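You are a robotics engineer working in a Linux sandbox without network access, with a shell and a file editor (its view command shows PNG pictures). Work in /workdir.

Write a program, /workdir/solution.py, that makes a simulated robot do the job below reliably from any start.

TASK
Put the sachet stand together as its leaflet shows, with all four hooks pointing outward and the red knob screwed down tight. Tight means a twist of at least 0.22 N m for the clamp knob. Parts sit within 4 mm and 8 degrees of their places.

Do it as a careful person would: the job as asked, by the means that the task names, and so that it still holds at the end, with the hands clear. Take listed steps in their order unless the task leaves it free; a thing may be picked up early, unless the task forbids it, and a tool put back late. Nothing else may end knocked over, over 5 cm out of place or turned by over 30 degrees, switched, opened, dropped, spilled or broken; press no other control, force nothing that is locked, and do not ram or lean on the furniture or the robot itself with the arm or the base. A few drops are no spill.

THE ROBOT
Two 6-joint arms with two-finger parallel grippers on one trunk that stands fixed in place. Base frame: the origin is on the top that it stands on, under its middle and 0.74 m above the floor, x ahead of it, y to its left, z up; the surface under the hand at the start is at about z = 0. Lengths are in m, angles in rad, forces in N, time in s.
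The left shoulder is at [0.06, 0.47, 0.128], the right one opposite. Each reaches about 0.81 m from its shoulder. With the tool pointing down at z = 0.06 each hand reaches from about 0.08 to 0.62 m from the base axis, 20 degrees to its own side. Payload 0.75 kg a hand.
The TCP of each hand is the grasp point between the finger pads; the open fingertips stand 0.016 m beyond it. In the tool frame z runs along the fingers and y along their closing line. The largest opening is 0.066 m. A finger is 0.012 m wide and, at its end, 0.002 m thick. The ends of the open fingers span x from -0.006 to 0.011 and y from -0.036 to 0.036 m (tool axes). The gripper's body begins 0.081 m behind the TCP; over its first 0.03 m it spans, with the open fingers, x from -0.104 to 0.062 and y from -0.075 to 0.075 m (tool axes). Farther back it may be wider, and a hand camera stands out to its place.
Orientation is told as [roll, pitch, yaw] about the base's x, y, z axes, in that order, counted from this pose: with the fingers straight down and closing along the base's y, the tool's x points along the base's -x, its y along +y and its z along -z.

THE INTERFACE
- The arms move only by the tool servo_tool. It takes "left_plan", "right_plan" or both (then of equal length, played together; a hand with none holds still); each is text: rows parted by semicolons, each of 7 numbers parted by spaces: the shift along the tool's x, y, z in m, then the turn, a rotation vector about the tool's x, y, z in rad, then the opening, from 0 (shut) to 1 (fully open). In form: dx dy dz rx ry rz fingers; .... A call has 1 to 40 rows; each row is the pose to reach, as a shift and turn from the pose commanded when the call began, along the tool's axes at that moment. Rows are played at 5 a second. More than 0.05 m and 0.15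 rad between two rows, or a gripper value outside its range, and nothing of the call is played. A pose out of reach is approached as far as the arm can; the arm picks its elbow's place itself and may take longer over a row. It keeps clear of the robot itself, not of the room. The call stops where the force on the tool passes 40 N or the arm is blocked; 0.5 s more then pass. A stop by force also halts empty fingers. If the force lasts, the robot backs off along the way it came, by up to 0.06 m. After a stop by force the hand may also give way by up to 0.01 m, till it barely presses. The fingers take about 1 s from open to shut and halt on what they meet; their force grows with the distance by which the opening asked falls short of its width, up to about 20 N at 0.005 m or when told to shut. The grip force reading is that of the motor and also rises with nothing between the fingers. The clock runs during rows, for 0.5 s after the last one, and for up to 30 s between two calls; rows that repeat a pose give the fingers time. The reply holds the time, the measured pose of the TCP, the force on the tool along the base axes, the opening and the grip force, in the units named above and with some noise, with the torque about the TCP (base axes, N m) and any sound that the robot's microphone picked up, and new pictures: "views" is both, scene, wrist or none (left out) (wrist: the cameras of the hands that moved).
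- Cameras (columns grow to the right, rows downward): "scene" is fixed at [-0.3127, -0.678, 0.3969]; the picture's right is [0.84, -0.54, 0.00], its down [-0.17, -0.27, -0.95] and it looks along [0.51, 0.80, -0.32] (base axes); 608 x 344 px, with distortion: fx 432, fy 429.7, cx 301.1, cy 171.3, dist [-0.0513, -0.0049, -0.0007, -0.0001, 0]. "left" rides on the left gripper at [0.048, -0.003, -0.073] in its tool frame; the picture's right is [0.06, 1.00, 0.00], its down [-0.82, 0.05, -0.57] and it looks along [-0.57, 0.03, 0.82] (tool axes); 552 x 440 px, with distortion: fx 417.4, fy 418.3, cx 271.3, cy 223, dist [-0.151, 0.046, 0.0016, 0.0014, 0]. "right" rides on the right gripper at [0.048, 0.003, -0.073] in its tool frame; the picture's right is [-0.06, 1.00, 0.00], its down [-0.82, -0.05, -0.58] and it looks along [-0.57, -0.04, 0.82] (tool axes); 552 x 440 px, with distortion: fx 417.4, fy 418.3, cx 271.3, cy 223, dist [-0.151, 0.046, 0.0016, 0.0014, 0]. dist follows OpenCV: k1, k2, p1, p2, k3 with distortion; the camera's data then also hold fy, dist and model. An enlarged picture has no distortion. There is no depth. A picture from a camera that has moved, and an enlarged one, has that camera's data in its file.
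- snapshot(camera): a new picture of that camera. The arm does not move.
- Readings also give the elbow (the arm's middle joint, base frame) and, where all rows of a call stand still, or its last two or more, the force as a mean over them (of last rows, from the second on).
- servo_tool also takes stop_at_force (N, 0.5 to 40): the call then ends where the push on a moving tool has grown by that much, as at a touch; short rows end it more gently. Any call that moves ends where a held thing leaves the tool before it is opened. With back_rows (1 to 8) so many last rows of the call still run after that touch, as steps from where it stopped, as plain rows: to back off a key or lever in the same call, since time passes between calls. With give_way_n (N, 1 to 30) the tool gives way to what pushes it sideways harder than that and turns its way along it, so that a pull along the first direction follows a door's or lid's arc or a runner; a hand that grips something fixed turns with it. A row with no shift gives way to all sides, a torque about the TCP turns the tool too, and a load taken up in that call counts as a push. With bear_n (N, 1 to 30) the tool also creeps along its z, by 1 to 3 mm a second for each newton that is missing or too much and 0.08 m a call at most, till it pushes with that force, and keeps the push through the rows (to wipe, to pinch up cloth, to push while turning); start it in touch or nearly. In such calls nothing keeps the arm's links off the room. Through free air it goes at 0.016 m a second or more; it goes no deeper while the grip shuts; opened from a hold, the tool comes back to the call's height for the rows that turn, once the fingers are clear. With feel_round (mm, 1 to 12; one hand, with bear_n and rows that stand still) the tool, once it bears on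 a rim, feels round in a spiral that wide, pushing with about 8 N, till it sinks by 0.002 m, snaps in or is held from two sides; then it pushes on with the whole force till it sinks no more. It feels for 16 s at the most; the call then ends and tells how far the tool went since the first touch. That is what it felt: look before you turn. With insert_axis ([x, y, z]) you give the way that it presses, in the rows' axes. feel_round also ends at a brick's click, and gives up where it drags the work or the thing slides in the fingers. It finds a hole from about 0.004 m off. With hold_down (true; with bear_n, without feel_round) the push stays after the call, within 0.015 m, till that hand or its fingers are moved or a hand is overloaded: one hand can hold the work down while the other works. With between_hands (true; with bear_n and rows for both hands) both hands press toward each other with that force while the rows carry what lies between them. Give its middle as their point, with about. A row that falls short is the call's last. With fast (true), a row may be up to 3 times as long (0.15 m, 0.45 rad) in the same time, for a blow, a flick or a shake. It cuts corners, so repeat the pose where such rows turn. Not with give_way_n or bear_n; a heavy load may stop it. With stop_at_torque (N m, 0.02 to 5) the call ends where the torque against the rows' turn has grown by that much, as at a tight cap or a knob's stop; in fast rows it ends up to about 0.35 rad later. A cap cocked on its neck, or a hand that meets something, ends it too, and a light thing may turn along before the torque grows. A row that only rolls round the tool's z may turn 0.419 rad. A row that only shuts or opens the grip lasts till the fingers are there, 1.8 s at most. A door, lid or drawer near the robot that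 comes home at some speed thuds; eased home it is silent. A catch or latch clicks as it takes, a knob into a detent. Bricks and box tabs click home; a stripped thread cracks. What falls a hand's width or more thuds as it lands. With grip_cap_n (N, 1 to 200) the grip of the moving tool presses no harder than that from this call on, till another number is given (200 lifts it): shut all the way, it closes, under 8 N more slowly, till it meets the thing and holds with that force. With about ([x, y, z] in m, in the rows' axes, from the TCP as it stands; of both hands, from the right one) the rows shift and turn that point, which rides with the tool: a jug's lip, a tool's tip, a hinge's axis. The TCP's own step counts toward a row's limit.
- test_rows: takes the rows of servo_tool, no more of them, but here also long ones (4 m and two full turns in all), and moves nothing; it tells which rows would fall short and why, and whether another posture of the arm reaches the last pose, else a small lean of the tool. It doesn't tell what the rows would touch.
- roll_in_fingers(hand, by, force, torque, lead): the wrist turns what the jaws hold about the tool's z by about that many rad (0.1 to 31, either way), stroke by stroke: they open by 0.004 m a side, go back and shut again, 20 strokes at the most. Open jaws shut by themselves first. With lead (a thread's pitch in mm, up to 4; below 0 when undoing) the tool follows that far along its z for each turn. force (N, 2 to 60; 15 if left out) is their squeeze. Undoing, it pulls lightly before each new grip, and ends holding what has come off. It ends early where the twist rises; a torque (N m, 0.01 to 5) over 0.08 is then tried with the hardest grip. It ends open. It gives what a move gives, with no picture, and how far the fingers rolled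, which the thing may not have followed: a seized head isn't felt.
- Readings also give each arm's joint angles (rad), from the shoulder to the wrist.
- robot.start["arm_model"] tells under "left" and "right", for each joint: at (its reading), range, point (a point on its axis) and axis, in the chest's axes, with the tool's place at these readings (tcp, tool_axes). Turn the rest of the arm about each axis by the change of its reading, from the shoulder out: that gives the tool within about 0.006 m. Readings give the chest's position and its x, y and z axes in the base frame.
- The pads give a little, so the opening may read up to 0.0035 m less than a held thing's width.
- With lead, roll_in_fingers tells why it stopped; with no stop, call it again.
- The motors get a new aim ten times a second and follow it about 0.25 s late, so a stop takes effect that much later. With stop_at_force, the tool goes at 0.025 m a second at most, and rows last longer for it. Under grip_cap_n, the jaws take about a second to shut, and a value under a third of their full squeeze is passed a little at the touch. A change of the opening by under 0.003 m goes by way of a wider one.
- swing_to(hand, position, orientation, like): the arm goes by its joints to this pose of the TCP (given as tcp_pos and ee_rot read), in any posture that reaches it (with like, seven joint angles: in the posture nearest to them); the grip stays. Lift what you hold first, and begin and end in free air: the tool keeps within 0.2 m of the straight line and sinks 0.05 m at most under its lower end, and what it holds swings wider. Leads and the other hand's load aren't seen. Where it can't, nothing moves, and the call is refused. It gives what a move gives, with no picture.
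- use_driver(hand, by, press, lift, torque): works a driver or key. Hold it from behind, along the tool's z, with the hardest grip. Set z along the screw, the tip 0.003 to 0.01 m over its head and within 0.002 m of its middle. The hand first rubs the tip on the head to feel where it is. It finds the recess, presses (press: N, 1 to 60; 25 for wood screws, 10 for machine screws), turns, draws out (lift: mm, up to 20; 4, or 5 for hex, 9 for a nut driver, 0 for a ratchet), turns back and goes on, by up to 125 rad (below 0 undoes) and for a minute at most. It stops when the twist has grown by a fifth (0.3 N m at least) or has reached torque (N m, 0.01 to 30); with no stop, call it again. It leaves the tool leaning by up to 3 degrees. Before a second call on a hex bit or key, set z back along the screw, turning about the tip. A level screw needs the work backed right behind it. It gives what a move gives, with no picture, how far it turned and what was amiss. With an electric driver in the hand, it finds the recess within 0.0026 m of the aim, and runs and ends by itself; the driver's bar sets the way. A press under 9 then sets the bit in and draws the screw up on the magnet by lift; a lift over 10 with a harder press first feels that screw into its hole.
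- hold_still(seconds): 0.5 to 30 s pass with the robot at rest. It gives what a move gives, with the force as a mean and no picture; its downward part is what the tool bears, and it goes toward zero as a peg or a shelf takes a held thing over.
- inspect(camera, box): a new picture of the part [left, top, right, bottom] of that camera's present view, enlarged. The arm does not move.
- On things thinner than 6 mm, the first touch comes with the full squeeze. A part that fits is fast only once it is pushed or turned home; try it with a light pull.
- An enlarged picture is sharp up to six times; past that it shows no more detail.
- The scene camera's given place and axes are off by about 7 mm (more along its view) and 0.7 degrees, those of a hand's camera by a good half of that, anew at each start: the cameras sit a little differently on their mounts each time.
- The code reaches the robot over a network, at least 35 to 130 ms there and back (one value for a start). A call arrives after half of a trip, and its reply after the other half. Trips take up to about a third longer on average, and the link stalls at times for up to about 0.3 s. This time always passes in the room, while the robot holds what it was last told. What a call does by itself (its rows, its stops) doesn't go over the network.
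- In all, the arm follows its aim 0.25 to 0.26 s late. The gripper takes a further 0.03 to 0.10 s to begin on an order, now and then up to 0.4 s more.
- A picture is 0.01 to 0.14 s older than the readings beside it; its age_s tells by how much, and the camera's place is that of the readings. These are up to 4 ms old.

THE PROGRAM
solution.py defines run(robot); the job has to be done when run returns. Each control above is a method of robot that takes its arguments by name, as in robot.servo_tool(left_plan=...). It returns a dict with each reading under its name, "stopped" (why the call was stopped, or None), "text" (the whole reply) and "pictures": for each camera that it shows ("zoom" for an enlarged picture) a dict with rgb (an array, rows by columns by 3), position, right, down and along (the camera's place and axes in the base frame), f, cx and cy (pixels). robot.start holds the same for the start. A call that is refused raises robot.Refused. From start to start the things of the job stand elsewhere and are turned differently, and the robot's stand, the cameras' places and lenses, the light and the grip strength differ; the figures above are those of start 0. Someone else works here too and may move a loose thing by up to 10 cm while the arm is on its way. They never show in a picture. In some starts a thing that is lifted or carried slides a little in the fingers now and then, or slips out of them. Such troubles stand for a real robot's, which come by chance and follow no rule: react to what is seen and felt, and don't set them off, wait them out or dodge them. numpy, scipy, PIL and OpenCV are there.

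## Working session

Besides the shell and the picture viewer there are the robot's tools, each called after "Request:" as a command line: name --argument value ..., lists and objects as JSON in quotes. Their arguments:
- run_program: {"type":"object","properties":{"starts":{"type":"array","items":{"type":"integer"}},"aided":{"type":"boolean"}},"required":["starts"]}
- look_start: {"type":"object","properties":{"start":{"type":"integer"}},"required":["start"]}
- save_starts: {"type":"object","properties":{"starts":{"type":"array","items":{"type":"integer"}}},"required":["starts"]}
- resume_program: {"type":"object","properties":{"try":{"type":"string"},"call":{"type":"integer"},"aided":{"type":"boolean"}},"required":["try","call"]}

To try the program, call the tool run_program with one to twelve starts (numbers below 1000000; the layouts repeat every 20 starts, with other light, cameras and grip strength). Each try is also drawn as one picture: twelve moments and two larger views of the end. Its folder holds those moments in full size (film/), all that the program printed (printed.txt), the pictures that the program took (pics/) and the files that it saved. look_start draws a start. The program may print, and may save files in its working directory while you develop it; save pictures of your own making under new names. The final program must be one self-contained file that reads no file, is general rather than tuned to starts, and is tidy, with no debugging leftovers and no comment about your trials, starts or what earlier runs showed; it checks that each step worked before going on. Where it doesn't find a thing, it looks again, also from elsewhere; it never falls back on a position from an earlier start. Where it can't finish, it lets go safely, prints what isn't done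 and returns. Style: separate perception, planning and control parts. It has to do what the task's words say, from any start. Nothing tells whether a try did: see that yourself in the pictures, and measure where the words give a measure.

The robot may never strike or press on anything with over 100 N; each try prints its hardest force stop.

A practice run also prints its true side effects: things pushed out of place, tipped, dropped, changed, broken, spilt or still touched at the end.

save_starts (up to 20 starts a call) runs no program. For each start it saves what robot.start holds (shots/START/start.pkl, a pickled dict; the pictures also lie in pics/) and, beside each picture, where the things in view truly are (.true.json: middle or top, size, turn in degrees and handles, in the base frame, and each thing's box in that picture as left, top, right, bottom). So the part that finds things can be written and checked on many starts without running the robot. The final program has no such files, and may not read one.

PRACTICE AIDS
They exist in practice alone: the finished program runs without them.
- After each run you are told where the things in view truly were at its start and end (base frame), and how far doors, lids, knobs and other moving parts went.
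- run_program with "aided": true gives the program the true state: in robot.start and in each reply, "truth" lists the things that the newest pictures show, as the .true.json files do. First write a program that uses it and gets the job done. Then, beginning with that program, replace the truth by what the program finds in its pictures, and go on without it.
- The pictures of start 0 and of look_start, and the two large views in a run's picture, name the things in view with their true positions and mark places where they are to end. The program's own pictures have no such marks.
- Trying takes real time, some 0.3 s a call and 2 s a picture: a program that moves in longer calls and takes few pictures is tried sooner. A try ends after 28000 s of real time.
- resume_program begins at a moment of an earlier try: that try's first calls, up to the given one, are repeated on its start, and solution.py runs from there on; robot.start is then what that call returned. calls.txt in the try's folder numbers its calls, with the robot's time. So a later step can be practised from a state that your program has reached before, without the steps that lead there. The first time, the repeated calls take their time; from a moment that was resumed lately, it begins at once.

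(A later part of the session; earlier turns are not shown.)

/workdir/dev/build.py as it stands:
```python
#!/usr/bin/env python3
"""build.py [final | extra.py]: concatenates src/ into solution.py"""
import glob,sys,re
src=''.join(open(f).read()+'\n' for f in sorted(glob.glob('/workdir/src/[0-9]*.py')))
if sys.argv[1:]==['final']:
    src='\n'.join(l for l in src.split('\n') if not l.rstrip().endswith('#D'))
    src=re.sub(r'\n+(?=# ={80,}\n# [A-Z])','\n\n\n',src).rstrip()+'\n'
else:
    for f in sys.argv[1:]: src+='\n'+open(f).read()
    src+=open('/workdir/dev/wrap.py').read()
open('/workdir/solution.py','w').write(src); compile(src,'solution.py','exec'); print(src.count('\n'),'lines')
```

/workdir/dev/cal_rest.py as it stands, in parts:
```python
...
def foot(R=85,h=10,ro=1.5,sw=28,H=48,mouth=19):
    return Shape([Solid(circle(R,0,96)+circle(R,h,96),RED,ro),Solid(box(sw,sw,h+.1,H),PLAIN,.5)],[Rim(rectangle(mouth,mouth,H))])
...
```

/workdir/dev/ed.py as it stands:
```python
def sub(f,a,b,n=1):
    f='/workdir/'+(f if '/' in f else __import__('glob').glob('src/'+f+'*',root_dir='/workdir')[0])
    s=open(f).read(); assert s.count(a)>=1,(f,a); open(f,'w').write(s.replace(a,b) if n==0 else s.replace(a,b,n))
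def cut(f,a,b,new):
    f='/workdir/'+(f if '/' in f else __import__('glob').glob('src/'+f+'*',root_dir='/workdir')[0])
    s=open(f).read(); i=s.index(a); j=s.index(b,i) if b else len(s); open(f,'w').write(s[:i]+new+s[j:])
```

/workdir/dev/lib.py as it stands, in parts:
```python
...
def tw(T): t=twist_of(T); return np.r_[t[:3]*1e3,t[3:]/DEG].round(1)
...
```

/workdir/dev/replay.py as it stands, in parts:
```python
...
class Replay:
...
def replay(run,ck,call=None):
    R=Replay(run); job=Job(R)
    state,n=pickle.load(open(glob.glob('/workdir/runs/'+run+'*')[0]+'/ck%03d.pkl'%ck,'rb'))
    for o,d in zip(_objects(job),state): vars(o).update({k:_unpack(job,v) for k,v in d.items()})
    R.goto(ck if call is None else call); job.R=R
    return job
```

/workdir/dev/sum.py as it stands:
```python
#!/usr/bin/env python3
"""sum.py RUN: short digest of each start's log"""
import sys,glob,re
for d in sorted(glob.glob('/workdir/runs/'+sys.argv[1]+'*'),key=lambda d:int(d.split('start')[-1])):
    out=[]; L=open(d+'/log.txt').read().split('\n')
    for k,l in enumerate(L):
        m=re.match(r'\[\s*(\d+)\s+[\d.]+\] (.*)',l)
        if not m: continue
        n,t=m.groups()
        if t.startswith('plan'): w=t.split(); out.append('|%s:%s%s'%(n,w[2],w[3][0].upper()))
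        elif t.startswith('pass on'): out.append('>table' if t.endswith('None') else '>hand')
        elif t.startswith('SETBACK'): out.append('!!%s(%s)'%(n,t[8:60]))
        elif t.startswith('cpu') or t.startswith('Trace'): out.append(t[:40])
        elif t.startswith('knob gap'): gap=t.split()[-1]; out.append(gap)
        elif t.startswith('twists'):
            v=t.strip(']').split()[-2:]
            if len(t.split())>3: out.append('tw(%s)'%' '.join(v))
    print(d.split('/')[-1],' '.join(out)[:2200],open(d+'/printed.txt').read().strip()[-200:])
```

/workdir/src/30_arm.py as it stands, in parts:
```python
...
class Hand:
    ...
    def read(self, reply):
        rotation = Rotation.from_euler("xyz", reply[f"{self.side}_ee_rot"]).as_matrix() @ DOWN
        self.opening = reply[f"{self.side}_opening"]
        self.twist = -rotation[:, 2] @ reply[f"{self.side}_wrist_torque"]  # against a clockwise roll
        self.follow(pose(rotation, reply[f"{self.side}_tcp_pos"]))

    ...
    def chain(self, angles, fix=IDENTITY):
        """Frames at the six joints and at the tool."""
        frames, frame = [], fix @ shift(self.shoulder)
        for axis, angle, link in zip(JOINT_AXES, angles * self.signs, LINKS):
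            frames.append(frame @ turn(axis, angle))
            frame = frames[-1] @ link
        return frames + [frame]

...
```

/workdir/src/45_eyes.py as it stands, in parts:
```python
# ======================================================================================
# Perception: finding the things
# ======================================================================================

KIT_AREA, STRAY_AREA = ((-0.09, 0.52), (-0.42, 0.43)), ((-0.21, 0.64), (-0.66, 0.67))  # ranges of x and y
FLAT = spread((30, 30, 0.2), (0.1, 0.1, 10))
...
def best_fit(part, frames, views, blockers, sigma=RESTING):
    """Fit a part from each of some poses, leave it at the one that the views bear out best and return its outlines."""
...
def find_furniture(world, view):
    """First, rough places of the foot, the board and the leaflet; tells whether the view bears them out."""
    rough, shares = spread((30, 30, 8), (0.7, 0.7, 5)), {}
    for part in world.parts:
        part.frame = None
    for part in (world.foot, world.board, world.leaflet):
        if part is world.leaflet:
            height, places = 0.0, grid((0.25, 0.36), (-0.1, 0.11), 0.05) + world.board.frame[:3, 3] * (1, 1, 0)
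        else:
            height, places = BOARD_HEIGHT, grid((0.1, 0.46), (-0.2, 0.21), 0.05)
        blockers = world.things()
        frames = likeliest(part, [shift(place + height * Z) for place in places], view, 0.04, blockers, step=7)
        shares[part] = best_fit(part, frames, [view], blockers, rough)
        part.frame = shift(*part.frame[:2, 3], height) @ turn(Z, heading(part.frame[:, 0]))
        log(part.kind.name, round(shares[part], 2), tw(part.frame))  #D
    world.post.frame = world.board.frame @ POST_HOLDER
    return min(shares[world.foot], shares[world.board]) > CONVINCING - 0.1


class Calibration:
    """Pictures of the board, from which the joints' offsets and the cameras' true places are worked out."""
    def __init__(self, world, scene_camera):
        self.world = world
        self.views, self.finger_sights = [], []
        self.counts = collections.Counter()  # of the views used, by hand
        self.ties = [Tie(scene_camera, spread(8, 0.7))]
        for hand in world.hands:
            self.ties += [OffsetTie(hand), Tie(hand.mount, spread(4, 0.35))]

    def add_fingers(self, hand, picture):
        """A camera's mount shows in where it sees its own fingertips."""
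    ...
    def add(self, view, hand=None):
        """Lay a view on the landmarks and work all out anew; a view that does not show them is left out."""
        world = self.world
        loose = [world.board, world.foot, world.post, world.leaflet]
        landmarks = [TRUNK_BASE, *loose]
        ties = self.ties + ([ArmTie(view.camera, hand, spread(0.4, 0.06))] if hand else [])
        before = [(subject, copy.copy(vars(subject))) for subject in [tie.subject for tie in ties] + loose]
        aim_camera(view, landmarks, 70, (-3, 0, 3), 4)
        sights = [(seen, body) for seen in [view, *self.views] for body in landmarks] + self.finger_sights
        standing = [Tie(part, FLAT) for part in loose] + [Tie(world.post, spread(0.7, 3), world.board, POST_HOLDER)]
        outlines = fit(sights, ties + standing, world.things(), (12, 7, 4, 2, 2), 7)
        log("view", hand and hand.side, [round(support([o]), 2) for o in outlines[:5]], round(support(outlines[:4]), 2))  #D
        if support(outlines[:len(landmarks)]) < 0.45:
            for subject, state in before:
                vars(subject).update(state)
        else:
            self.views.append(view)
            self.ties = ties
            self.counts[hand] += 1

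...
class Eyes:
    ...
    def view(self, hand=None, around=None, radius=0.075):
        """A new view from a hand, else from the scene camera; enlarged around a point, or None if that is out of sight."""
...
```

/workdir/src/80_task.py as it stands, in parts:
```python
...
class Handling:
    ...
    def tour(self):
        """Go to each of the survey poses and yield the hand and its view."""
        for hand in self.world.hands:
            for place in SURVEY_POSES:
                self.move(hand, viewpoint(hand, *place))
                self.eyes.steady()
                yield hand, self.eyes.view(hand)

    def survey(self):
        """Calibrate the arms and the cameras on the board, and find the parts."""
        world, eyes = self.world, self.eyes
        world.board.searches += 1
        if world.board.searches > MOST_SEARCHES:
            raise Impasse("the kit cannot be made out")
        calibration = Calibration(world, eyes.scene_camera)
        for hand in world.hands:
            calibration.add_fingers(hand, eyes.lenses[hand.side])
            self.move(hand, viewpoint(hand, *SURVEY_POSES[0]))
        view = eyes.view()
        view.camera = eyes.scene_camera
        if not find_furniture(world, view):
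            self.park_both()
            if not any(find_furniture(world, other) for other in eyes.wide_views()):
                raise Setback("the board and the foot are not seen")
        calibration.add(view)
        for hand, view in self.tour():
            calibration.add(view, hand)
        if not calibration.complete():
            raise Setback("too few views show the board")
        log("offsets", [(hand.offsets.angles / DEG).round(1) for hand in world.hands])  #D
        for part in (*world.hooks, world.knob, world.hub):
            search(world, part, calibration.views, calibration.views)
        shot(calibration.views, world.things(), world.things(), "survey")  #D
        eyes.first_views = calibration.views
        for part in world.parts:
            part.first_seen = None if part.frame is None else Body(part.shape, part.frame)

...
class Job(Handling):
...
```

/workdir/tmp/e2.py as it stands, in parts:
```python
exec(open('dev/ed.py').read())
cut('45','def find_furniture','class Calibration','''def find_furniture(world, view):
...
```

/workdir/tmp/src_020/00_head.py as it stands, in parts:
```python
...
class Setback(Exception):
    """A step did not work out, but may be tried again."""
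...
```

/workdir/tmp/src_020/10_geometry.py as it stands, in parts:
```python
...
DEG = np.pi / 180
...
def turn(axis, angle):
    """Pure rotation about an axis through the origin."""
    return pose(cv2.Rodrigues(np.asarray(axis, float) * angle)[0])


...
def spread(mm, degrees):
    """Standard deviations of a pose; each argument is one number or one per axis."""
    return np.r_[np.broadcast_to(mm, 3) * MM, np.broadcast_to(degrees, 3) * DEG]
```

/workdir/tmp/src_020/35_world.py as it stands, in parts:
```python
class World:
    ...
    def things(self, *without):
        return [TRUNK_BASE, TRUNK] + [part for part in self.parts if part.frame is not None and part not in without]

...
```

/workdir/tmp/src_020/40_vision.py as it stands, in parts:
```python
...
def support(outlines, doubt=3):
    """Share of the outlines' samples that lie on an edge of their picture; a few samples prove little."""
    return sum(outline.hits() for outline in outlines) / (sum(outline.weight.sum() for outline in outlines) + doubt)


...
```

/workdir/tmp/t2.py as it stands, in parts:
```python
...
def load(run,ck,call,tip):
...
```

```bash
cd /workdir && python3 - <<'EOF'
import json
for s in range(20):
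    th=json.load(open(f'shots/{s}/pics/000_scene.true.json'))['things']
    f=[t for t in th if 'foot' in t['name']][0]; b=[t for t in th if 'board' in t['name']][0]
    print(s,f['yaw'],[round(x,3) for x in f['centre'][:2]],b['yaw'],[round(x,3) for x in b['centre'][:2]])
EOF
grep -E "offsets|stand moved" runs/020_start16/log.txt | cut -c1-200; grep -E "miss|seat post" runs/020_start16/log.txt | head -8 | cut -c1-200; cat dev/truth.py
```

```text
0 -90.0 [0.164, 0.015] -90.0 [0.209, 0.015]
1 -90.0 [0.257, -0.013] -90.0 [0.302, -0.014]
2 -45.0 [0.201, -0.018] -89.0 [0.307, -0.033]
3 -90.0 [0.264, -0.035] -90.0 [0.309, -0.035]
4 -90.0 [0.264, -0.035] -90.0 [0.309, -0.035]
5 -90.0 [0.212, -0.058] -90.0 [0.257, -0.059]
6 -90.0 [0.314, 0.015] -90.0 [0.359, 0.015]
7 -54.0 [0.215, -0.003] -90.0 [0.309, -0.035]
8 109.0 [0.204, -0.033] -90.0 [0.209, -0.035]
9 -91.0 [0.255, -0.056] -91.0 [0.3, -0.056]
10 0.0 [0.269, -0.068] -90.0 [0.309, -0.035]
11 -90.0 [0.263, -0.033] -90.0 [0.308, -0.033]
12 -90.0 [0.264, -0.035] -90.0 [0.309, -0.035]
13 -90.0 [0.214, -0.035] -90.0 [0.259, -0.035]
14 -90.0 [0.214, 0.015] -90.0 [0.259, 0.015]
15 -90.0 [0.164, 0.015] -90.0 [0.209, 0.015]
16 -58.0 [0.19, -0.018] -90.0 [0.309, -0.035]
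17 -90.0 [0.164, -0.035] -90.0 [0.209, -0.035]
18 -90.0 [0.214, 0.015] -90.0 [0.259, 0.015]
19 -92.0 [0.301, -0.004] -92.0 [0.346, -0.006]
[ 41  76.8] offsets [array([ 2.1,  0.2,  0. , -2.6, -4.7,  2.3]), array([-0.6,  0.5, -0.4, -0.8,  0.1, -3.2])]
[103 232.6] miss [ 0.7  2.6 43.6] [-0.2 -0.1  1.5]
[112 242.4] miss [-0.2  1.3 36.1] [0.1 0.  0. ]
[121 251.6] miss [-0.  -0.4 34.7] [-0.2 -0.1  0.2]
[126 257.3] miss [-0.4  0.8 29.9] [ 0.3 -0.1 -0. ]
[131 264.9] miss [-0.1  0.1  1.1] [ 0.6 -0.1  0.6]
[137 272.6] seat post [ 0.   0.2  0.7 -0.   0.1 -0.1]
[196 370.3] miss [-1.2 -0.1 45. ] [-0.2  0.2  0.2]
[204 378.8] miss [ 0.6  0.1 34.8] [-0.3 -0.3  0.3]
#!/usr/bin/env python3
"""truth.py RUN [names]: prints the changes of the true places over an aided run"""
import pickle,sys,glob,numpy as np
C=pickle.load(open(glob.glob('/workdir/runs/'+sys.argv[1]+'*')[0]+'/calls.pkl','rb')); last={}
for k,(n,kw,r) in enumerate(C):
    if not isinstance(r,dict) or not r.get('truth'): continue
    T=r['truth']; T=T['things'] if isinstance(T,dict) else T
    for t in T:
        key=t.get('id',t['name'])
        if sys.argv[2:] and not any(s in t['name'] for s in sys.argv[2:]): continue
        v=np.r_[np.array(t['centre'])*1e3,t['yaw'],t.get('tilt',0)]
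        L=last.setdefault(key,[])
        if not any(np.abs(v-u).max()<1.5 for u in L[-6:]) : L.append(v); print(k,'%.0f'%r.get('time_s',0),key,v.round(1))
```

```bash
cd /workdir && cat > tmp/e3.py <<'EOF'
exec(open('dev/ed.py').read())
cut('45','        if support(outlines[:len(landmarks)]) < 0.45','''

# ======================================================================================
# Perception: keeping''','''        if support(outlines[:len(landmarks)]) < (0.45 if hand else 0.62):
            for subject, state in before:
                vars(subject).update(state)
            return False
        self.views.append(view)
        self.ties = ties
        return True
''')
sub('45','''        self.counts = collections.Counter()  # of the views used, by hand
''','')
sub('45','''    """First, rough places of the foot, the board and the leaflet; tells whether the view bears them out."""
    rough, shares = spread((30, 30, 8), (0.7, 0.7, 5)), {}
''','''    """First, rough places of the foot, the board and the leaflet; tells whether the view bears them out."""
    rough, shares = spread((30, 30, 8), (0.7, 0.7, 5)), {}
''')
cut('80','        view = eyes.view()\n','        log("offsets"','''        overview = eyes.view()
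        overview.camera = eyes.scene_camera
        firsts = itertools.chain([overview], (view for _, view in self.tour()))
        if not any(find_furniture(world, view) and calibration.add(overview) for view in firsts):
            raise Setback("the board and the foot are not seen")
        used = collections.Counter(hand for hand, view in self.tour() if calibration.add(view, hand))
        if min(used[hand] for hand in world.hands) < 3:
            raise Setback("too few views show the board")
        yaws = [turn(Z, yaw * DEG) for yaw in range(0, 90, 15)]
        best_fit(world.foot, [world.foot.frame @ yaw for yaw in yaws], calibration.views, world.things(), FLAT)
''')
EOF
python3 tmp/e3.py && cat > tmp/t7.py <<'EOF'
# survey offline, with the first furniture fit from a wrist view
exec(open('/workdir/dev/replay.py').read())
def log(*a):
    if a[0]=='view': print(a[-1],end=' ')
for run in sys.argv[1:]:
  for first in (0,1):
    R=Replay(run); job=Job(R); w=job.world; e=job.eyes; cal=Calibration(w,e.scene_camera)
    for h in w.hands: cal.add_fingers(h,e.lenses[h.side])
    def at(k):
        j=k
        while R.C[j][0] in('snapshot','inspect'): j-=1
        for h in w.hands: h.read(R.C[j][2])
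        R.k=k-1; name=R.C[k][1]['camera']; hand={h.side:h for h in w.hands}.get(name)
        return hand,e.view(hand)
    snaps=[k for k,c in enumerate(R.C[:46]) if c[0]=='snapshot'][:13]
    _,v=at(snaps[0]); v.camera=e.scene_camera
    print(run,next((n for n,k in list(enumerate(snaps))[first:] if find_furniture(w,at(k)[1] if n else v) and cal.add(v)),None),end=': ')
    for k in snaps[1:]:
        h,v=at(k); cal.add(v,h)
    print('\n   =>',tw(w.foot.frame),tw(w.board.frame),[(h.offsets.angles/DEG).round(1) for h in w.hands],flush=True)
    t=time.time(); s=best_fit(w.foot,[w.foot.frame@turn(Z,(y+7*first)*DEG) for y in range(0,90,15)],cal.views,w.things(),FLAT); print('   ',round(s,2),tw(w.foot.frame),round(time.time()-t))
EOF
(python3 tmp/t7.py 020_start13 020_start16 017_start2 > tmp/o1.txt 2>&1 &) ; python3 tmp/t7.py 019_start3 018_start19 017_start8 > tmp/o2.txt 2>&1; sleep 25; cat tmp/o1.txt tmp/o2.txt
```

```text
0.9 020_start13 0: 0.78 0.83 0.79 0.82 0.67 0.79 0.78 0.83 0.91 0.86 0.91 0.88 
   => [214.9 -32.3   8.9  -0.1   0.1   0.6] [260.2 -32.4   9.7  -0.2  -0.1   0.3] [array([ 1. ,  0.5, -0.4, -4.6,  1.3, -2.8]), array([-0.1, -0.1, -0.4,  1.3, -0.7, -1.9])]
    0.9 [214.9 -32.3   9.   -0.1   0.    0.6] 4
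0.54 0.89 020_start13 7: 0.78 0.84 0.79 0.82 0.68 0.79 0.79 0.82 0.91 0.85 0.91 0.88 
   => [214.8 -32.3   8.9  -0.1   0.1   0.6] [260.2 -32.4   9.7  -0.2  -0.    0.3] [array([ 1. ,  0.5, -0.4, -4.6,  1.3, -2.8]), array([-0.1, -0.1, -0.4,  1.3, -0.7, -1.9])]
    0.91 [214.9 -32.3   9.   -0.1   0.1  90. ] 4
0.82 020_start16 0: 0.77 0.8 0.81 0.69 0.62 0.83 0.72 0.79 0.88 0.76 0.81 0.82 
   => [197.3 -20.7   8.9  -0.    0.2 -58.4] [316.1 -39.9   8.4  -0.1   0.2  -0.8] [array([ 2.1,  0.2,  0. , -2.6, -4.7,  2.3]), array([-0.6,  0.5, -0.4, -0.8,  0.1, -3.2])]
    0.9 [197.3 -20.7   8.9  -0.    0.2 -58.5] 3
0.38 0.45 0.76 020_start16 6: 0.78 0.8 0.81 0.69 0.62 0.82 0.72 0.78 0.88 0.77 0.81 0.82 
   => [197.3 -20.7   8.9  -0.    0.2 -58.4] [316.1 -39.8   8.5  -0.1   0.2  -0.8] [array([ 2.1,  0.2,  0. , -2.6, -4.7,  2.3]), array([-0.6,  0.5, -0.5, -0.8,  0.1, -3.2])]
    0.9 [197.3 -20.7   8.9  -0.    0.2 -58.4] 4
0.86 017_start2 0: 0.87 0.79 0.83 0.73 0.82 0.85 0.76 0.87 0.92 0.91 0.94 0.89 
   => [201.2 -17.9   8.6   0.2   0.1 -45.8] [306.7 -33.4   8.2   0.1   0.1   1. ] [array([ 0.6,  0.1, -0.3, -1.3, -0.1, -2.4]), array([ 0.7,  0.5, -0.5, -2.4,  0.5, -0.3])]
    0.92 [201.2 -17.9   8.6   0.2   0.1 -45.8] 4
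0.59 017_start2 3: 0.4 0.33 0.57 0.67 0.11 0.49 0.48 0.37 0.45 0.68 0.24 0.5 
   => [201.8 -17.7   8.5   0.1   0.1 -45.8] [305.2  82.9   8.6   0.2   0.    1. ] [array([ 0.6,  0.3, -0.4, -1.3, -0. , -2.4]), array([ 0.6,  0.4, -0.4, -2.4,  0.4,  0. ])]
    0.93 [201.8 -17.7   8.4   0.1   0.2 -45.7] 3
0.84 019_start3 0: 0.91 0.83 0.92 0.8 0.64 0.9 0.81 0.83 0.94 0.84 0.93 0.91 
   => [267.9 -33.4   9.2   0.    0.2   0.5] [313.3 -33.4   9.   -0.1   0.1   0.3] [array([ 0.8,  0.2, -0. , -2.9, -1. , -0.2]), array([ 1.4,  0.9, -1.1, -3.3, -1. , -0.7])]
    0.92 [267.9 -33.4   9.2   0.    0.2   0.5] 4
0.84 019_start3 1: 0.86 0.86 0.92 0.8 0.64 0.9 0.81 0.85 0.95 0.84 0.93 0.88 
   => [267.8 -33.4   9.    0.    0.2   0.4] [313.2 -33.3   8.8  -0.1   0.2   0.3] [array([ 0.8,  0.2, -0. , -2.9, -1. , -0.1]), array([ 1.4,  0.9, -1.1, -3.3, -1. , -0.6])]
    0.92 [267.8 -33.4   9.    0.    0.3   0.8] 4
0.93 018_start19 0: 0.82 0.81 0.86 0.77 0.96 0.81 0.81 0.95 0.93 0.89 0.94 0.89 
   => [303.5   3.5   8.7   0.1   0.4  -1.3] [348.8   2.7   8.6  -0.1   0.   -0.7] [array([-1. , -0.4,  0.5, -1.2,  1.8,  1.9]), array([ 1.1, -0. , -0.5,  1.2, -3.3, -3.4])]
    0.9 [303.5   3.5   8.6   0.1   0.4  -1.2] 4
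0.9 018_start19 2: 0.82 0.82 0.86 0.76 0.96 0.81 0.81 0.95 0.92 0.89 0.93 0.89 
   => [303.5   3.5   8.7   0.1   0.4  -1.2] [348.8   2.7   8.6  -0.1   0.   -0.7] [array([-1. , -0.4,  0.5, -1.2,  1.8,  1.9]), array([ 1.1, -0. , -0.5,  1.2, -3.3, -3.4])]
    0.9 [303.5   3.5   8.7   0.1   0.4  -1. ] 4
0.81 017_start8 0: 0.77 0.76 0.87 0.82 0.65 0.84 0.76 0.65 0.86 0.8 0.9 0.87 
   => [204.2 -36.4   8.6   0.3   0.3  18. ] [209.2 -38.5   8.5  -0.    0.2  -0.1] [array([-1.7,  0. , -0. ,  5.2, -0.2, -0.4]), array([ 0.2, -0.6,  1.1, -1. , -1.7, -2.4])]
    0.88 [204.2 -36.4   8.7   0.3   0.2  19.1] 4
0.56 0.49 0.82 017_start8 7: 0.77 0.77 0.86 0.82 0.65 0.84 0.77 0.6 0.86 0.8 0.9 0.87 
   => [204.2 -36.5   8.6   0.3   0.3  18. ] [209.2 -38.5   8.5  -0.    0.3  -0.1] [array([-1.7,  0. , -0. ,  5.2, -0.2, -0.3]), array([ 0.2, -0.6,  1.1, -1. , -1.7, -2.4])]
    0.88 [204.2 -36.5   8.7   0.5   0.  107.8] 4
```

```bash
cd /workdir && (python3 dev/mock.py 17 18 > tmp/o1.txt 2>&1 &) ; python3 dev/mock.py 19 5 > tmp/o2.txt 2>&1; sleep 8; cat tmp/o1.txt tmp/o2.txt; python3 dev/build.py
```

```text
17 | post L 0.5 | hub L 0.5 | knob R 0.4 | hook R 8.4 | hook R 5.4 | hook L 3.0 | hook R 1.1  cpu 63 motion 240
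18 | post L 0.4 | hub L 0.3 | knob L 0.3 | hook R 6.6 | hook L 6.2 | hook R 4.3 | hook R 3.0  cpu 57 motion 234
19 | post L 0.6 | hub L 0.3 | knob L 2.4 | hook L 7.9 | hook R 4.9 | hook R 2.7 | hook R 0.5  cpu 77 motion 246
5 | post L 0.8 | hub R 0.3 | knob L 4.4 >hand | hook L 12.3 | hook R 10.3 | hook R 8.0 >hand | hook R 2.3  cpu 63 motion 318
2410 lines
```

Request:
run_program --starts '[37,38,23,30,31,39,26,25]' --aided true

```text
start 37: the program ran to its end; ended at 982 s after 584 calls; force stops 0; side effects: none; picture: runs/021_start37/film.png
truly, at the start (base frame, m): stand foot middle [0.164, -0.035, 0.033], turned -90.0 degrees; square post middle [0.294, 0.095, 0.092], turned -90.0 degrees; cross hub middle [0.148, 0.239, 0.014], turned 51.0 degrees; display hook middle [0.07, -0.247, 0.013], turned -60.0 degrees; display hook middle [0.003, -0.192, 0.007], turned -92.0 degrees; display hook middle [0.23, -0.246, 0.016], turned 81.0 degrees; display hook middle [0.323, -0.118, 0.016], turned 98.0 degrees; clamp knob middle [0.308, 0.025, 0.033], turned 168.0 degrees; stand leaflet middle [0.475, -0.05, 0.133], turned -91.0 degrees; stand kit board middle [0.209, -0.035, 0.017], turned -90.0 degrees; red dishcloth middle [0.298, -0.514, 0.019]
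truly, at the end (base frame, m): stand foot middle [0.164, -0.035, 0.033], turned -90.0 degrees; square post middle [0.164, -0.035, 0.108], turned -90.0 degrees; cross hub middle [0.165, -0.035, 0.168], turned -92.0 degrees; display hook middle [0.093, -0.031, 0.18], turned 176.0 degrees; display hook middle [0.167, 0.037, 0.18], turned 88.0 degrees; display hook middle [0.162, -0.106, 0.18], turned -92.0 degrees; display hook middle [0.236, -0.038, 0.18], turned -2.0 degrees; clamp knob middle [0.164, -0.035, 0.199], turned -34.0 degrees; yellow duster middle [0.264, 0.435, 0.014]; red dishcloth middle [0.298, -0.514, 0.019]; stand kit board middle [0.209, -0.035, 0.017], turned -90.0 degrees; stand leaflet middle [0.475, -0.05, 0.133], turned -91.0 degrees

start 38: the program ran to its end; ended at 822 s after 481 calls; force stops 0; side effects: none; picture: runs/021_start38/film.png
truly, at the start (base frame, m): stand foot middle [0.214, 0.015, 0.033], turned -90.0 degrees; square post middle [0.344, 0.145, 0.092], turned -90.0 degrees; cross hub middle [0.216, 0.261, 0.017], turned -36.0 degrees; display hook middle [0.112, -0.173, 0.012], turned 27.0 degrees; display hook middle [0.221, -0.236, 0.011], turned 57.0 degrees; display hook middle [0.372, -0.089, 0.016], turned 97.0 degrees; display hook middle [0.32, -0.208, 0.016], turned 1.0 degrees; clamp knob middle [0.349, 0.191, 0.033], turned 96.0 degrees; stand kit board middle [0.259, 0.015, 0.017], turned -90.0 degrees; stand leaflet middle [0.536, 0.032, 0.133], turned -91.0 degrees; red dishcloth middle [0.348, -0.464, 0.019]
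truly, at the end (base frame, m): stand foot middle [0.214, 0.015, 0.033], turned -90.0 degrees; square post middle [0.214, 0.015, 0.108], turned -89.0 degrees; cross hub middle [0.214, 0.015, 0.168], turned 179.0 degrees; display hook middle [0.286, 0.014, 0.18], turned -1.0 degrees; display hook middle [0.214, -0.056, 0.18], turned -90.0 degrees; display hook middle [0.215, 0.087, 0.18], turned 89.0 degrees; display hook middle [0.143, 0.017, 0.18], turned 178.0 degrees; clamp knob middle [0.214, 0.015, 0.199], turned -177.0 degrees; red dishcloth middle [0.348, -0.464, 0.019]; yellow duster middle [0.314, 0.485, 0.014]; stand kit board middle [0.259, 0.015, 0.017], turned -90.0 degrees

start 23: the program ran to its end; ended at 903 s after 527 calls; force stops 0; side effects: none; picture: runs/021_start23/film.png
truly, at the start (base frame, m): stand foot middle [0.264, -0.035, 0.033], turned -90.0 degrees; square post middle [0.394, 0.095, 0.092], turned -90.0 degrees; cross hub middle [0.197, 0.169, 0.017], turned -162.0 degrees; display hook middle [0.213, -0.283, 0.011], turned 104.0 degrees; display hook middle [0.127, -0.142, 0.007], turned 84.0 degrees; display hook middle [0.369, -0.265, 0.016], turned -60.0 degrees; display hook middle [0.406, -0.05, 0.016], turned 17.0 degrees; clamp knob middle [0.409, 0.001, 0.033], turned 175.0 degrees; stand kit board middle [0.309, -0.035, 0.017], turned -90.0 degrees; stand leaflet middle [0.585, -0.017, 0.133], turned -89.0 degrees; red dishcloth middle [0.398, -0.514, 0.019]; yellow duster middle [0.364, 0.435, 0.014]
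truly, at the end (base frame, m): stand foot middle [0.264, -0.035, 0.033], turned -90.0 degrees; square post middle [0.264, -0.035, 0.108], turned -179.0 degrees; cross hub middle [0.264, -0.035, 0.168], turned 179.0 degrees; display hook middle [0.263, -0.107, 0.18], turned -91.0 degrees; display hook middle [0.265, 0.036, 0.18], turned 89.0 degrees; display hook middle [0.193, -0.034, 0.18], turned 179.0 degrees; display hook middle [0.335, -0.037, 0.18], turned -1.0 degrees; clamp knob middle [0.264, -0.035, 0.199], turned -47.0 degrees; yellow duster middle [0.364, 0.435, 0.014]; red dishcloth middle [0.398, -0.514, 0.019]; stand kit board middle [0.309, -0.035, 0.017], turned -90.0 degrees

start 30: the program ran to its end; ended at 907 s after 576 calls; force stops 0; side effects: none; picture: runs/021_start30/film.png
truly, at the start (base frame, m): stand foot middle [0.269, -0.068, 0.033], turned 0.0 degrees; square post middle [0.394, 0.095, 0.092], turned -90.0 degrees; cross hub middle [0.22, 0.195, 0.017], turned 81.0 degrees; display hook middle [0.271, -0.259, 0.016], turned -111.0 degrees; display hook middle [0.091, -0.211, 0.007], turned -129.0 degrees; display hook middle [0.334, -0.218, 0.029], turned -90.0 degrees; display hook middle [0.439, -0.136, 0.019], turned -135.0 degrees; clamp knob middle [0.428, 0.201, 0.033], turned 100.0 degrees; stand kit board middle [0.309, -0.035, 0.017], turned -90.0 degrees; stand leaflet middle [0.579, -0.035, 0.133], turned -90.0 degrees; red dishcloth middle [0.398, -0.514, 0.019]; yellow duster middle [0.365, 0.435, 0.014]
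truly, at the end (base frame, m): stand foot middle [0.269, -0.068, 0.033], turned 0.0 degrees; square post middle [0.269, -0.068, 0.108], turned -90.0 degrees; cross hub middle [0.269, -0.068, 0.168], turned 180.0 degrees; display hook middle [0.197, -0.067, 0.18], turned -180.0 degrees; display hook middle [0.27, 0.004, 0.18], turned 88.0 degrees; display hook middle [0.34, -0.068, 0.18], turned 0.0 degrees; display hook middle [0.268, -0.139, 0.18], turned -92.0 degrees; clamp knob middle [0.269, -0.068, 0.199], turned -88.0 degrees; yellow duster middle [0.365, 0.435, 0.014]; red dishcloth middle [0.398, -0.514, 0.019]; stand kit board middle [0.309, -0.035, 0.017], turned -90.0 degrees

start 31: the program ran to its end; ended at 927 s after 548 calls; force stops 0; side effects: none; picture: runs/021_start31/film.png
truly, at the start (base frame, m): stand foot middle [0.263, -0.033, 0.033], turned -90.0 degrees; square post middle [0.393, 0.098, 0.092], turned -90.0 degrees; cross hub middle [0.233, 0.235, 0.014], turned 152.0 degrees; display hook middle [0.304, 0.129, 0.016], turned -147.0 degrees; display hook middle [0.417, -0.181, 0.016], turned -99.0 degrees; display hook middle [0.31, -0.253, 0.016], turned -84.0 degrees; display hook middle [0.193, -0.246, 0.016], turned 114.0 degrees; clamp knob middle [0.426, -0.042, 0.033], turned 98.0 degrees; stand kit board middle [0.308, -0.033, 0.017], turned -90.0 degrees; red dishcloth middle [0.398, -0.514, 0.019]; stand leaflet middle [0.579, -0.035, 0.133], turned -90.0 degrees
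truly, at the end (base frame, m): stand foot middle [0.263, -0.033, 0.033], turned -90.0 degrees; square post middle [0.263, -0.033, 0.108], turned -89.0 degrees; cross hub middle [0.263, -0.033, 0.168], turned -92.0 degrees; display hook middle [0.334, -0.034, 0.18], turned -2.0 degrees; display hook middle [0.265, 0.039, 0.18], turned 88.0 degrees; display hook middle [0.191, -0.031, 0.18], turned 178.0 degrees; display hook middle [0.262, -0.104, 0.18], turned -91.0 degrees; clamp knob middle [0.263, -0.033, 0.199], turned -94.0 degrees; yellow duster middle [0.364, 0.435, 0.014]; red dishcloth middle [0.398, -0.514, 0.019]; stand kit board middle [0.308, -0.033, 0.017], turned -90.0 degrees

start 39: the program ran to its end; ended at 809 s after 499 calls; force stops 0; side effects: none; picture: runs/021_start39/film.png
truly, at the start (base frame, m): stand foot middle [0.301, -0.004, 0.033], turned -92.0 degrees; square post middle [0.435, 0.121, 0.092], turned -92.0 degrees; cross hub middle [0.383, 0.202, 0.017], turned 71.0 degrees; display hook middle [0.236, -0.238, 0.013], turned 83.0 degrees; display hook middle [0.131, -0.242, 0.007], turned -133.0 degrees; display hook middle [0.304, -0.168, 0.016], turned -169.0 degrees; display hook middle [0.413, -0.064, 0.016], turned 59.0 degrees; clamp knob middle [0.477, 0.114, 0.033], turned 3.0 degrees; stand kit board middle [0.346, -0.006, 0.017], turned -92.0 degrees; stand leaflet middle [0.629, 0.015, 0.133], turned -90.0 degrees; red dishcloth middle [0.448, -0.464, 0.019]; yellow duster middle [0.414, 0.486, 0.014]
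truly, at the end (base frame, m): stand foot middle [0.303, -0.004, 0.033], turned -92.0 degrees; square post middle [0.303, -0.003, 0.108], turned -91.0 degrees; cross hub middle [0.303, -0.003, 0.168], turned 0.0 degrees; display hook middle [0.232, -0.004, 0.18], turned -179.0 degrees; display hook middle [0.375, -0.004, 0.18], turned 0.0 degrees; display hook middle [0.303, -0.075, 0.18], turned -90.0 degrees; display hook middle [0.303, 0.068, 0.18], turned 91.0 degrees; clamp knob middle [0.303, -0.003, 0.199], turned 97.0 degrees; yellow duster middle [0.414, 0.486, 0.014]; red dishcloth middle [0.448, -0.464, 0.019]

start 26: the program ran to its end; ended at 1016 s after 616 calls; force stops 0; side effects: none; picture: runs/021_start26/film.png
truly, at the start (base frame, m): stand foot middle [0.314, 0.015, 0.033], turned -90.0 degrees; square post middle [0.444, 0.145, 0.092], turned -90.0 degrees; cross hub middle [0.316, 0.233, 0.017], turned -104.0 degrees; display hook middle [0.418, -0.097, 0.016], turned -174.0 degrees; display hook middle [0.437, -0.199, 0.016], turned -145.0 degrees; display hook middle [0.439, 0.055, 0.016], turned -59.0 degrees; display hook middle [0.161, -0.218, 0.007], turned -112.0 degrees; clamp knob middle [0.492, 0.134, 0.033], turned 20.0 degrees; stand kit board middle [0.359, 0.015, 0.017], turned -90.0 degrees; stand leaflet middle [0.629, 0.015, 0.133], turned -90.0 degrees; red dishcloth middle [0.448, -0.464, 0.019]; yellow duster middle [0.414, 0.486, 0.014]
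truly, at the end (base frame, m): stand foot middle [0.314, 0.015, 0.033], turned -90.0 degrees; square post middle [0.314, 0.015, 0.108], turned -90.0 degrees; cross hub middle [0.314, 0.015, 0.168], turned -180.0 degrees; display hook middle [0.313, 0.086, 0.18], turned 90.0 degrees; display hook middle [0.242, 0.016, 0.18], turned 179.0 degrees; display hook middle [0.386, 0.014, 0.18], turned -1.0 degrees; display hook middle [0.315, -0.057, 0.18], turned -89.0 degrees; clamp knob middle [0.314, 0.015, 0.199], turned 148.0 degrees; yellow duster middle [0.414, 0.486, 0.014]; red dishcloth middle [0.448, -0.464, 0.019]; stand kit board middle [0.359, 0.015, 0.017], turned -90.0 degrees

start 25: the program ran to its end; ended at 974 s after 552 calls; force stops 0; side effects: none; picture: runs/021_start25/film.png
truly, at the start (base frame, m): stand foot middle [0.212, -0.058, 0.033], turned -90.0 degrees; square post middle [0.343, 0.071, 0.092], turned -90.0 degrees; cross hub middle [0.197, 0.099, 0.017], turned 110.0 degrees; display hook middle [0.251, -0.284, 0.016], turned -168.0 degrees; display hook middle [0.371, 0.004, 0.016], turned -114.0 degrees; display hook middle [0.183, -0.193, 0.016], turned 107.0 degrees; display hook middle [0.105, -0.267, 0.016], turned 117.0 degrees; clamp knob middle [0.024, 0.146, 0.024], turned -151.0 degrees; stand leaflet middle [0.526, -0.023, 0.133], turned -90.0 degrees; stand kit board middle [0.257, -0.059, 0.017], turned -90.0 degrees; yellow duster middle [0.315, 0.435, 0.014]; red dishcloth middle [0.348, -0.514, 0.019]
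truly, at the end (base frame, m): stand foot middle [0.212, -0.058, 0.033], turned -90.0 degrees; square post middle [0.212, -0.058, 0.108], turned 179.0 degrees; cross hub middle [0.212, -0.058, 0.168], turned 88.0 degrees; display hook middle [0.209, -0.13, 0.18], turned -93.0 degrees; display hook middle [0.283, -0.059, 0.18], turned -1.0 degrees; display hook middle [0.141, -0.056, 0.18], turned 179.0 degrees; display hook middle [0.214, 0.014, 0.18], turned 89.0 degrees; clamp knob middle [0.212, -0.058, 0.199], turned -89.0 degrees; yellow duster middle [0.315, 0.435, 0.014]; red dishcloth middle [0.348, -0.514, 0.019]; stand kit board middle [0.257, -0.058, 0.017], turned -90.0 degrees
```

```bash
cd /workdir && python3 dev/sum.py 021
```

```text
021_start23 |41:postL |99:hubL |146:knobR 6.5 5.4 4.3 3.3 2.0 1.1 tw(0.35 0.55) -0.0 |307:hookL |358:hookL |406:hookR |464:hookR cpu 345 s, pictures 197 
021_start25 |41:postL |94:hubR |144:knobL >hand 6.7 5.5 4.4 3.4 2.4 1.3 tw(0.37 0.57) 0.1 |313:hookR |377:hookR |419:hookL |463:hookR >hand cpu 344 s, pictures 215 
021_start26 |41:postL |90:hubL |141:knobL 6.5 5.5 4.4 3.3 2.2 1.1 tw(0.25 0.43) 0.1 |313:hookL |416:hookR >table |445:hookL |501:hookR |553:hookR cpu 407 s, pictures 235 
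021_start30 |41:postL |97:hubL |144:knobL >table |168:knobR 6.4 5.4 4.2 3.1 2.0 1.0 tw(0.29 0.51) 0.1 |308:hookR |408:hookR |469:hookR |511:hookR cpu 345 s, pictures 225 
021_start31 |41:postL |95:hubL |140:knobR 6.4 5.4 4.3 3.2 2.2 0.9 tw(0.34 0.54) -0.0 |291:hookL |353:hookR >hand |439:hookR |486:hookR cpu 392 s, pictures 214 
021_start37 |41:postL |166:hubL |212:knobR 6.8 5.8 4.7 3.6 2.6 1.4 0.3 |354:hookL |399:hookR |446:hookR |492:hookR >table |520:hookL cpu 365 s, pictures 232 
021_start38 |41:postL |84:hubL |128:knobL 6.6 5.5 4.5 3.3 2.3 1.2 tw(0.35 0.47) 0.2 |262:hookL |305:hookR |354:hookR |417:hookR cpu 339 s, pictures 194 
021_start39 |41:postL |86:hubL |139:knobL !!143(the knob is not where it was) |144:knobL 6.5 5.5 4.4 3.3 2.3 1.1 tw(0.37 0.49) 0.0 |293:hookL |338:hookR |378:hookR |424:hookR cpu 346 s, pictures 192 
```

View /workdir/runs/021_start26/film.png

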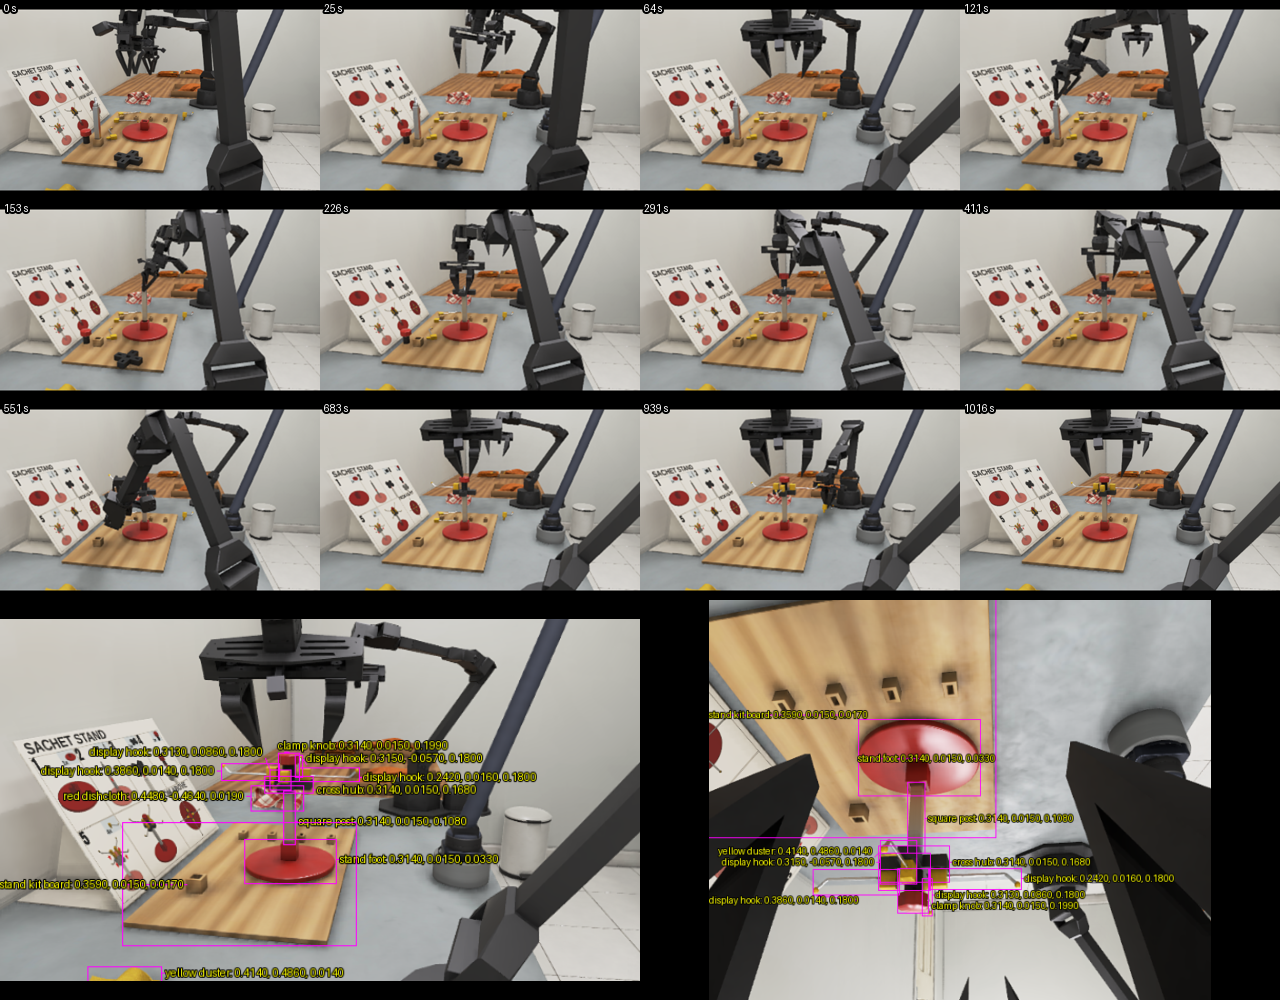

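```bash
cd /workdir && grep -h -E "twists|back " runs/021_start37/log.txt | cut -c1-200; for s in 23 25 26 30 31 38 39; do grep -h -E "twists" runs/021_start$s/log.txt | tail -2 | cut -c1-220; done; grep -E "miss|seat |closed|plan|SETB" runs/021_start37/log.txt | sed -n 1,26p | cut -c1-150; echo; grep -E "miss|seat |closed|plan|SETB" runs/021_start26/log.txt | sed -n '/^\[313/,/^\[416/p' | cut -c1-150; echo;  grep -E "miss|seat |closed|plan|SETB" runs/021_start30/log.txt | sed -n '/^\[308/,/^\[408/p' | cut -c1-150
```

```text
[284 436.0] twists [0.05]
[297 455.9] twists [0.06]
[310 475.2] twists [0.04]
[322 493.3] twists [0.09]
[333 509.8] twists [0.05]
[344 527.1] twists [0.49]
[346 528.7] back -0.0
[347 529.5] back -0.08
[270 442.7] twists [0.02]
[296 472.8] twists [0.01 0.03 0.03 0.03 0.06 0.03 0.05 0.06 0.04 0.1  0.14 0.2  0.35 0.55]
[287 496.3] twists [0.04]
[304 520.4] twists [0.06 0.02 0.09 0.21 0.37 0.57]
[278 443.8] twists [0.08]
[302 470.9] twists [0.02 0.1  0.06 0.08 0.09 0.04 0.04 0.03 0.07 0.15 0.25 0.43]
[272 445.7] twists [0.06]
[299 475.5] twists [0.01 0.07 0.05 0.07 0.08 0.07 0.03 0.06 0.05 0.06 0.05 0.06 0.09 0.18 0.29 0.51]
[250 391.5] twists [0.04]
[280 421.6] twists [0.05 0.04 0.06 0.08 0.02 0.01 0.05 0.02 0.05 0.07 0.03 0.05 0.08 0.03 0.11 0.27 0.34 0.54]
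[233 380.3] twists [0.01]
[253 405.4] twists [0.04 0.02 0.07 0.08 0.08 0.12 0.18 0.35 0.47]
[259 399.4] twists [0.01]
[282 424.8] twists [0.08 0.12 0.08 0.08 0.07 0.1  0.14 0.18 0.24 0.37 0.49]
[ 41  87.5] plan 0.5 post left [0,0,108|0.0,0.0,-1.0|x+0.0] goal 0
[ 53 133.4] closed left 15.4 16.0
[ 63 141.4] miss [-1.4  1.2 41.7] [ 0.5 -0.1  1.2]
[ 72 153.2] miss [-1.2 -0.7 34.6] [ 0.2  0.3 -0.1]
[ 80 164.6] miss [ 0.  -0.2 37.5] [0.2 0.2 0.1]
[ 85 170.3] miss [-0.3 -0.7 32.1] [-0.2  0.2  0.3]
[ 90 176.2] miss [-0.6  1.4 34.3] [ 0.7  0.  -0.2]
[ 99 188.2] miss [ 0.  -1.1 35.2] [ 0.1  0.1 -0.1]
[108 198.4] miss [ 0.3  0.4 31.7] [0.6 0.4 0.5]
[113 204.2] miss [ 0.3 -0.1 30.8] [-0.   0.  -0.3]
[118 209.5] miss [-0.4  0.4 38.9] [-0.2 -0.2 -0. ]
[123 214.9] miss [-0.1  1.  34.2] [ 0.5 -0.1  0.2]
[132 227.8] miss [ 0.6 -0.7 35.4] [0.1 0.1 0.3]
[141 238.0] miss [ 1.3 -1.2 35.3] [-0.4 -0.2 -0.1]
[150 247.8] miss [ 1.4  1.2 33.7] [ 0.2 -0.3  0.2]
[155 253.5] miss [ 1.4 -1.  29.7] [ 0.2  0.1 -0.2]
[160 259.1] miss [0.2 0.5 1.2] [1.1 0.4 0.4]
[166 265.7] seat post [0.2 0.2 0.6 0.2 0.2 0.3]
[166 265.7] plan 0.5 hub left [-30,0,-4|0.0,0.0,-1.0|x-1.0] goal 3
[177 285.7] closed left 23.5 24.0
[187 298.9] miss [-1.7 -1.9 42. ] [ 0.3 -0.3 -0.5]
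[196 309.2] miss [ 0.1  0.5 31.5] [-0.1  0.2 -0. ]
[201 314.3] miss [-0.5  0.6 28. ] [-0.1  0.1  0.1]
[206 319.5] miss [0.  0.4 1.2] [ 0.1  0.4 -0.1]
[212 326.1] seat hub [-0.1  0.2  1.3  0.  -0.1 -0. ]
[212 326.1] plan 0.4 knob right [3,1,30|0.0,0.0,-1.0|x+0.9] goal 0

[313 479.9] seat knob [ -0.1   0.1  -1.    0.1   0.  -17.6]
[313 479.9] plan 10.4 hook left [24,-3,9|0.0,-0.9,0.4|x+1.0] goal 0
[327 537.8] closed left 2.7 4.0
[336 551.6] miss [ 7.5 -1.6 28.3] [ 0.9  0.  -0. ]
[341 558.7] miss [ 0.7  0.3 18.4] [0.7 0.3 0.1]
[345 564.5] miss [ 0.2  0.2 11.4] [-0.5 -0.1  0.1]
[349 569.1] miss [ 0.2  0.2 10.6] [-2.2 -1.4  0.5]
[353 573.8] miss [4.5 2.2 9.1] [-2.7  0.3  0.1]
[357 580.1] miss [ 0.6 -0.3  9.7] [-1.6 -3.6  1.8]
[361 587.2] miss [ 6.2  4.3 21.1] [-0.8  2.8 -0.1]
[369 599.8] miss [ 0.7 -0.4 18.4] [0.5 0.3 0.3]
[373 606.2] miss [ 0.1  0.3 11.1] [-0.6  0.  -0.2]
[377 612.3] miss [ 0.3  0.3 10.3] [-1.2 -1.6  0.4]
[381 616.7] miss [3.9 2.6 9.1] [-2.4 -0.2  0.3]
[385 622.1] miss [3.9 2.3 8.7] [-2.4 -0.4  0.3]
[389 628.9] miss [ 2.3 -2.3 22.6] [0.8 0.  0.9]
[395 636.7] miss [ 1.   0.8 18.1] [0.4 0.1 0.1]
[399 642.5] miss [ 0.6  0.1 11.5] [ 0.1 -0.1 -0.1]
[403 648.3] miss [ 0.8  0.2 10.1] [-1.9 -1.7  0.6]
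[407 653.2] miss [4.8 2.9 8.5] [-2.7  0.2 -0.1]
[411 658.7] miss [ 1.   0.4 -0.1] [-1.2 -0.1  0.2]
[416 666.6] seat hook [ 1.1 -0.2  0.2 -0.8  0.6 -1. ]

[308 482.6] seat knob [ -0.2   0.1  -0.9  -0.3   0.  -22.8]
[308 482.6] plan 6.7 hook right [-1,0,6|-0.3,0.0,-1.0|x-1.0] goal 2
[321 515.5] closed right 13.2 14.0
[331 527.1] miss [ 6.2  1.5 26.3] [ 0.1 -0.2 -0.4]
[339 538.1] miss [ 0.6  0.5 18.5] [-0.   0.3  0.5]
[344 545.1] miss [-0.4  2.2 15.4] [ 0.4 -0.4 -0.3]
[349 551.5] miss [ 0.3  0.  21.4] [ 0.5 -0.   0. ]
[358 563.1] miss [ 1.6  1.4 16.8] [ 0.7 -0.  -0.2]
[367 576.1] miss [ 0.7  1.  17.5] [-0.3 -0.2 -0.2]
[376 588.7] miss [ 0.5  0.6 19. ] [0.6 0.2 0.1]
[381 595.2] miss [-0.1  1.5 15.5] [ 0.2 -0.  -0.2]
[386 604.3] miss [ 1.6  0.3 20.1] [ 0.3 -0.1  0.2]
[392 610.9] miss [ 0.8  0.4 18.7] [-0.1  0.1 -0.2]
[397 617.2] miss [ 0.1 -0.1 10.3] [ 0.4 -0.1 -0.1]
[402 624.0] miss [0.6 0.  0.5] [-0.6 -0.5 -0. ]
[408 633.4] seat hook [ 0.8  0.2  0.3 -0.2  0.6  0. ]
```

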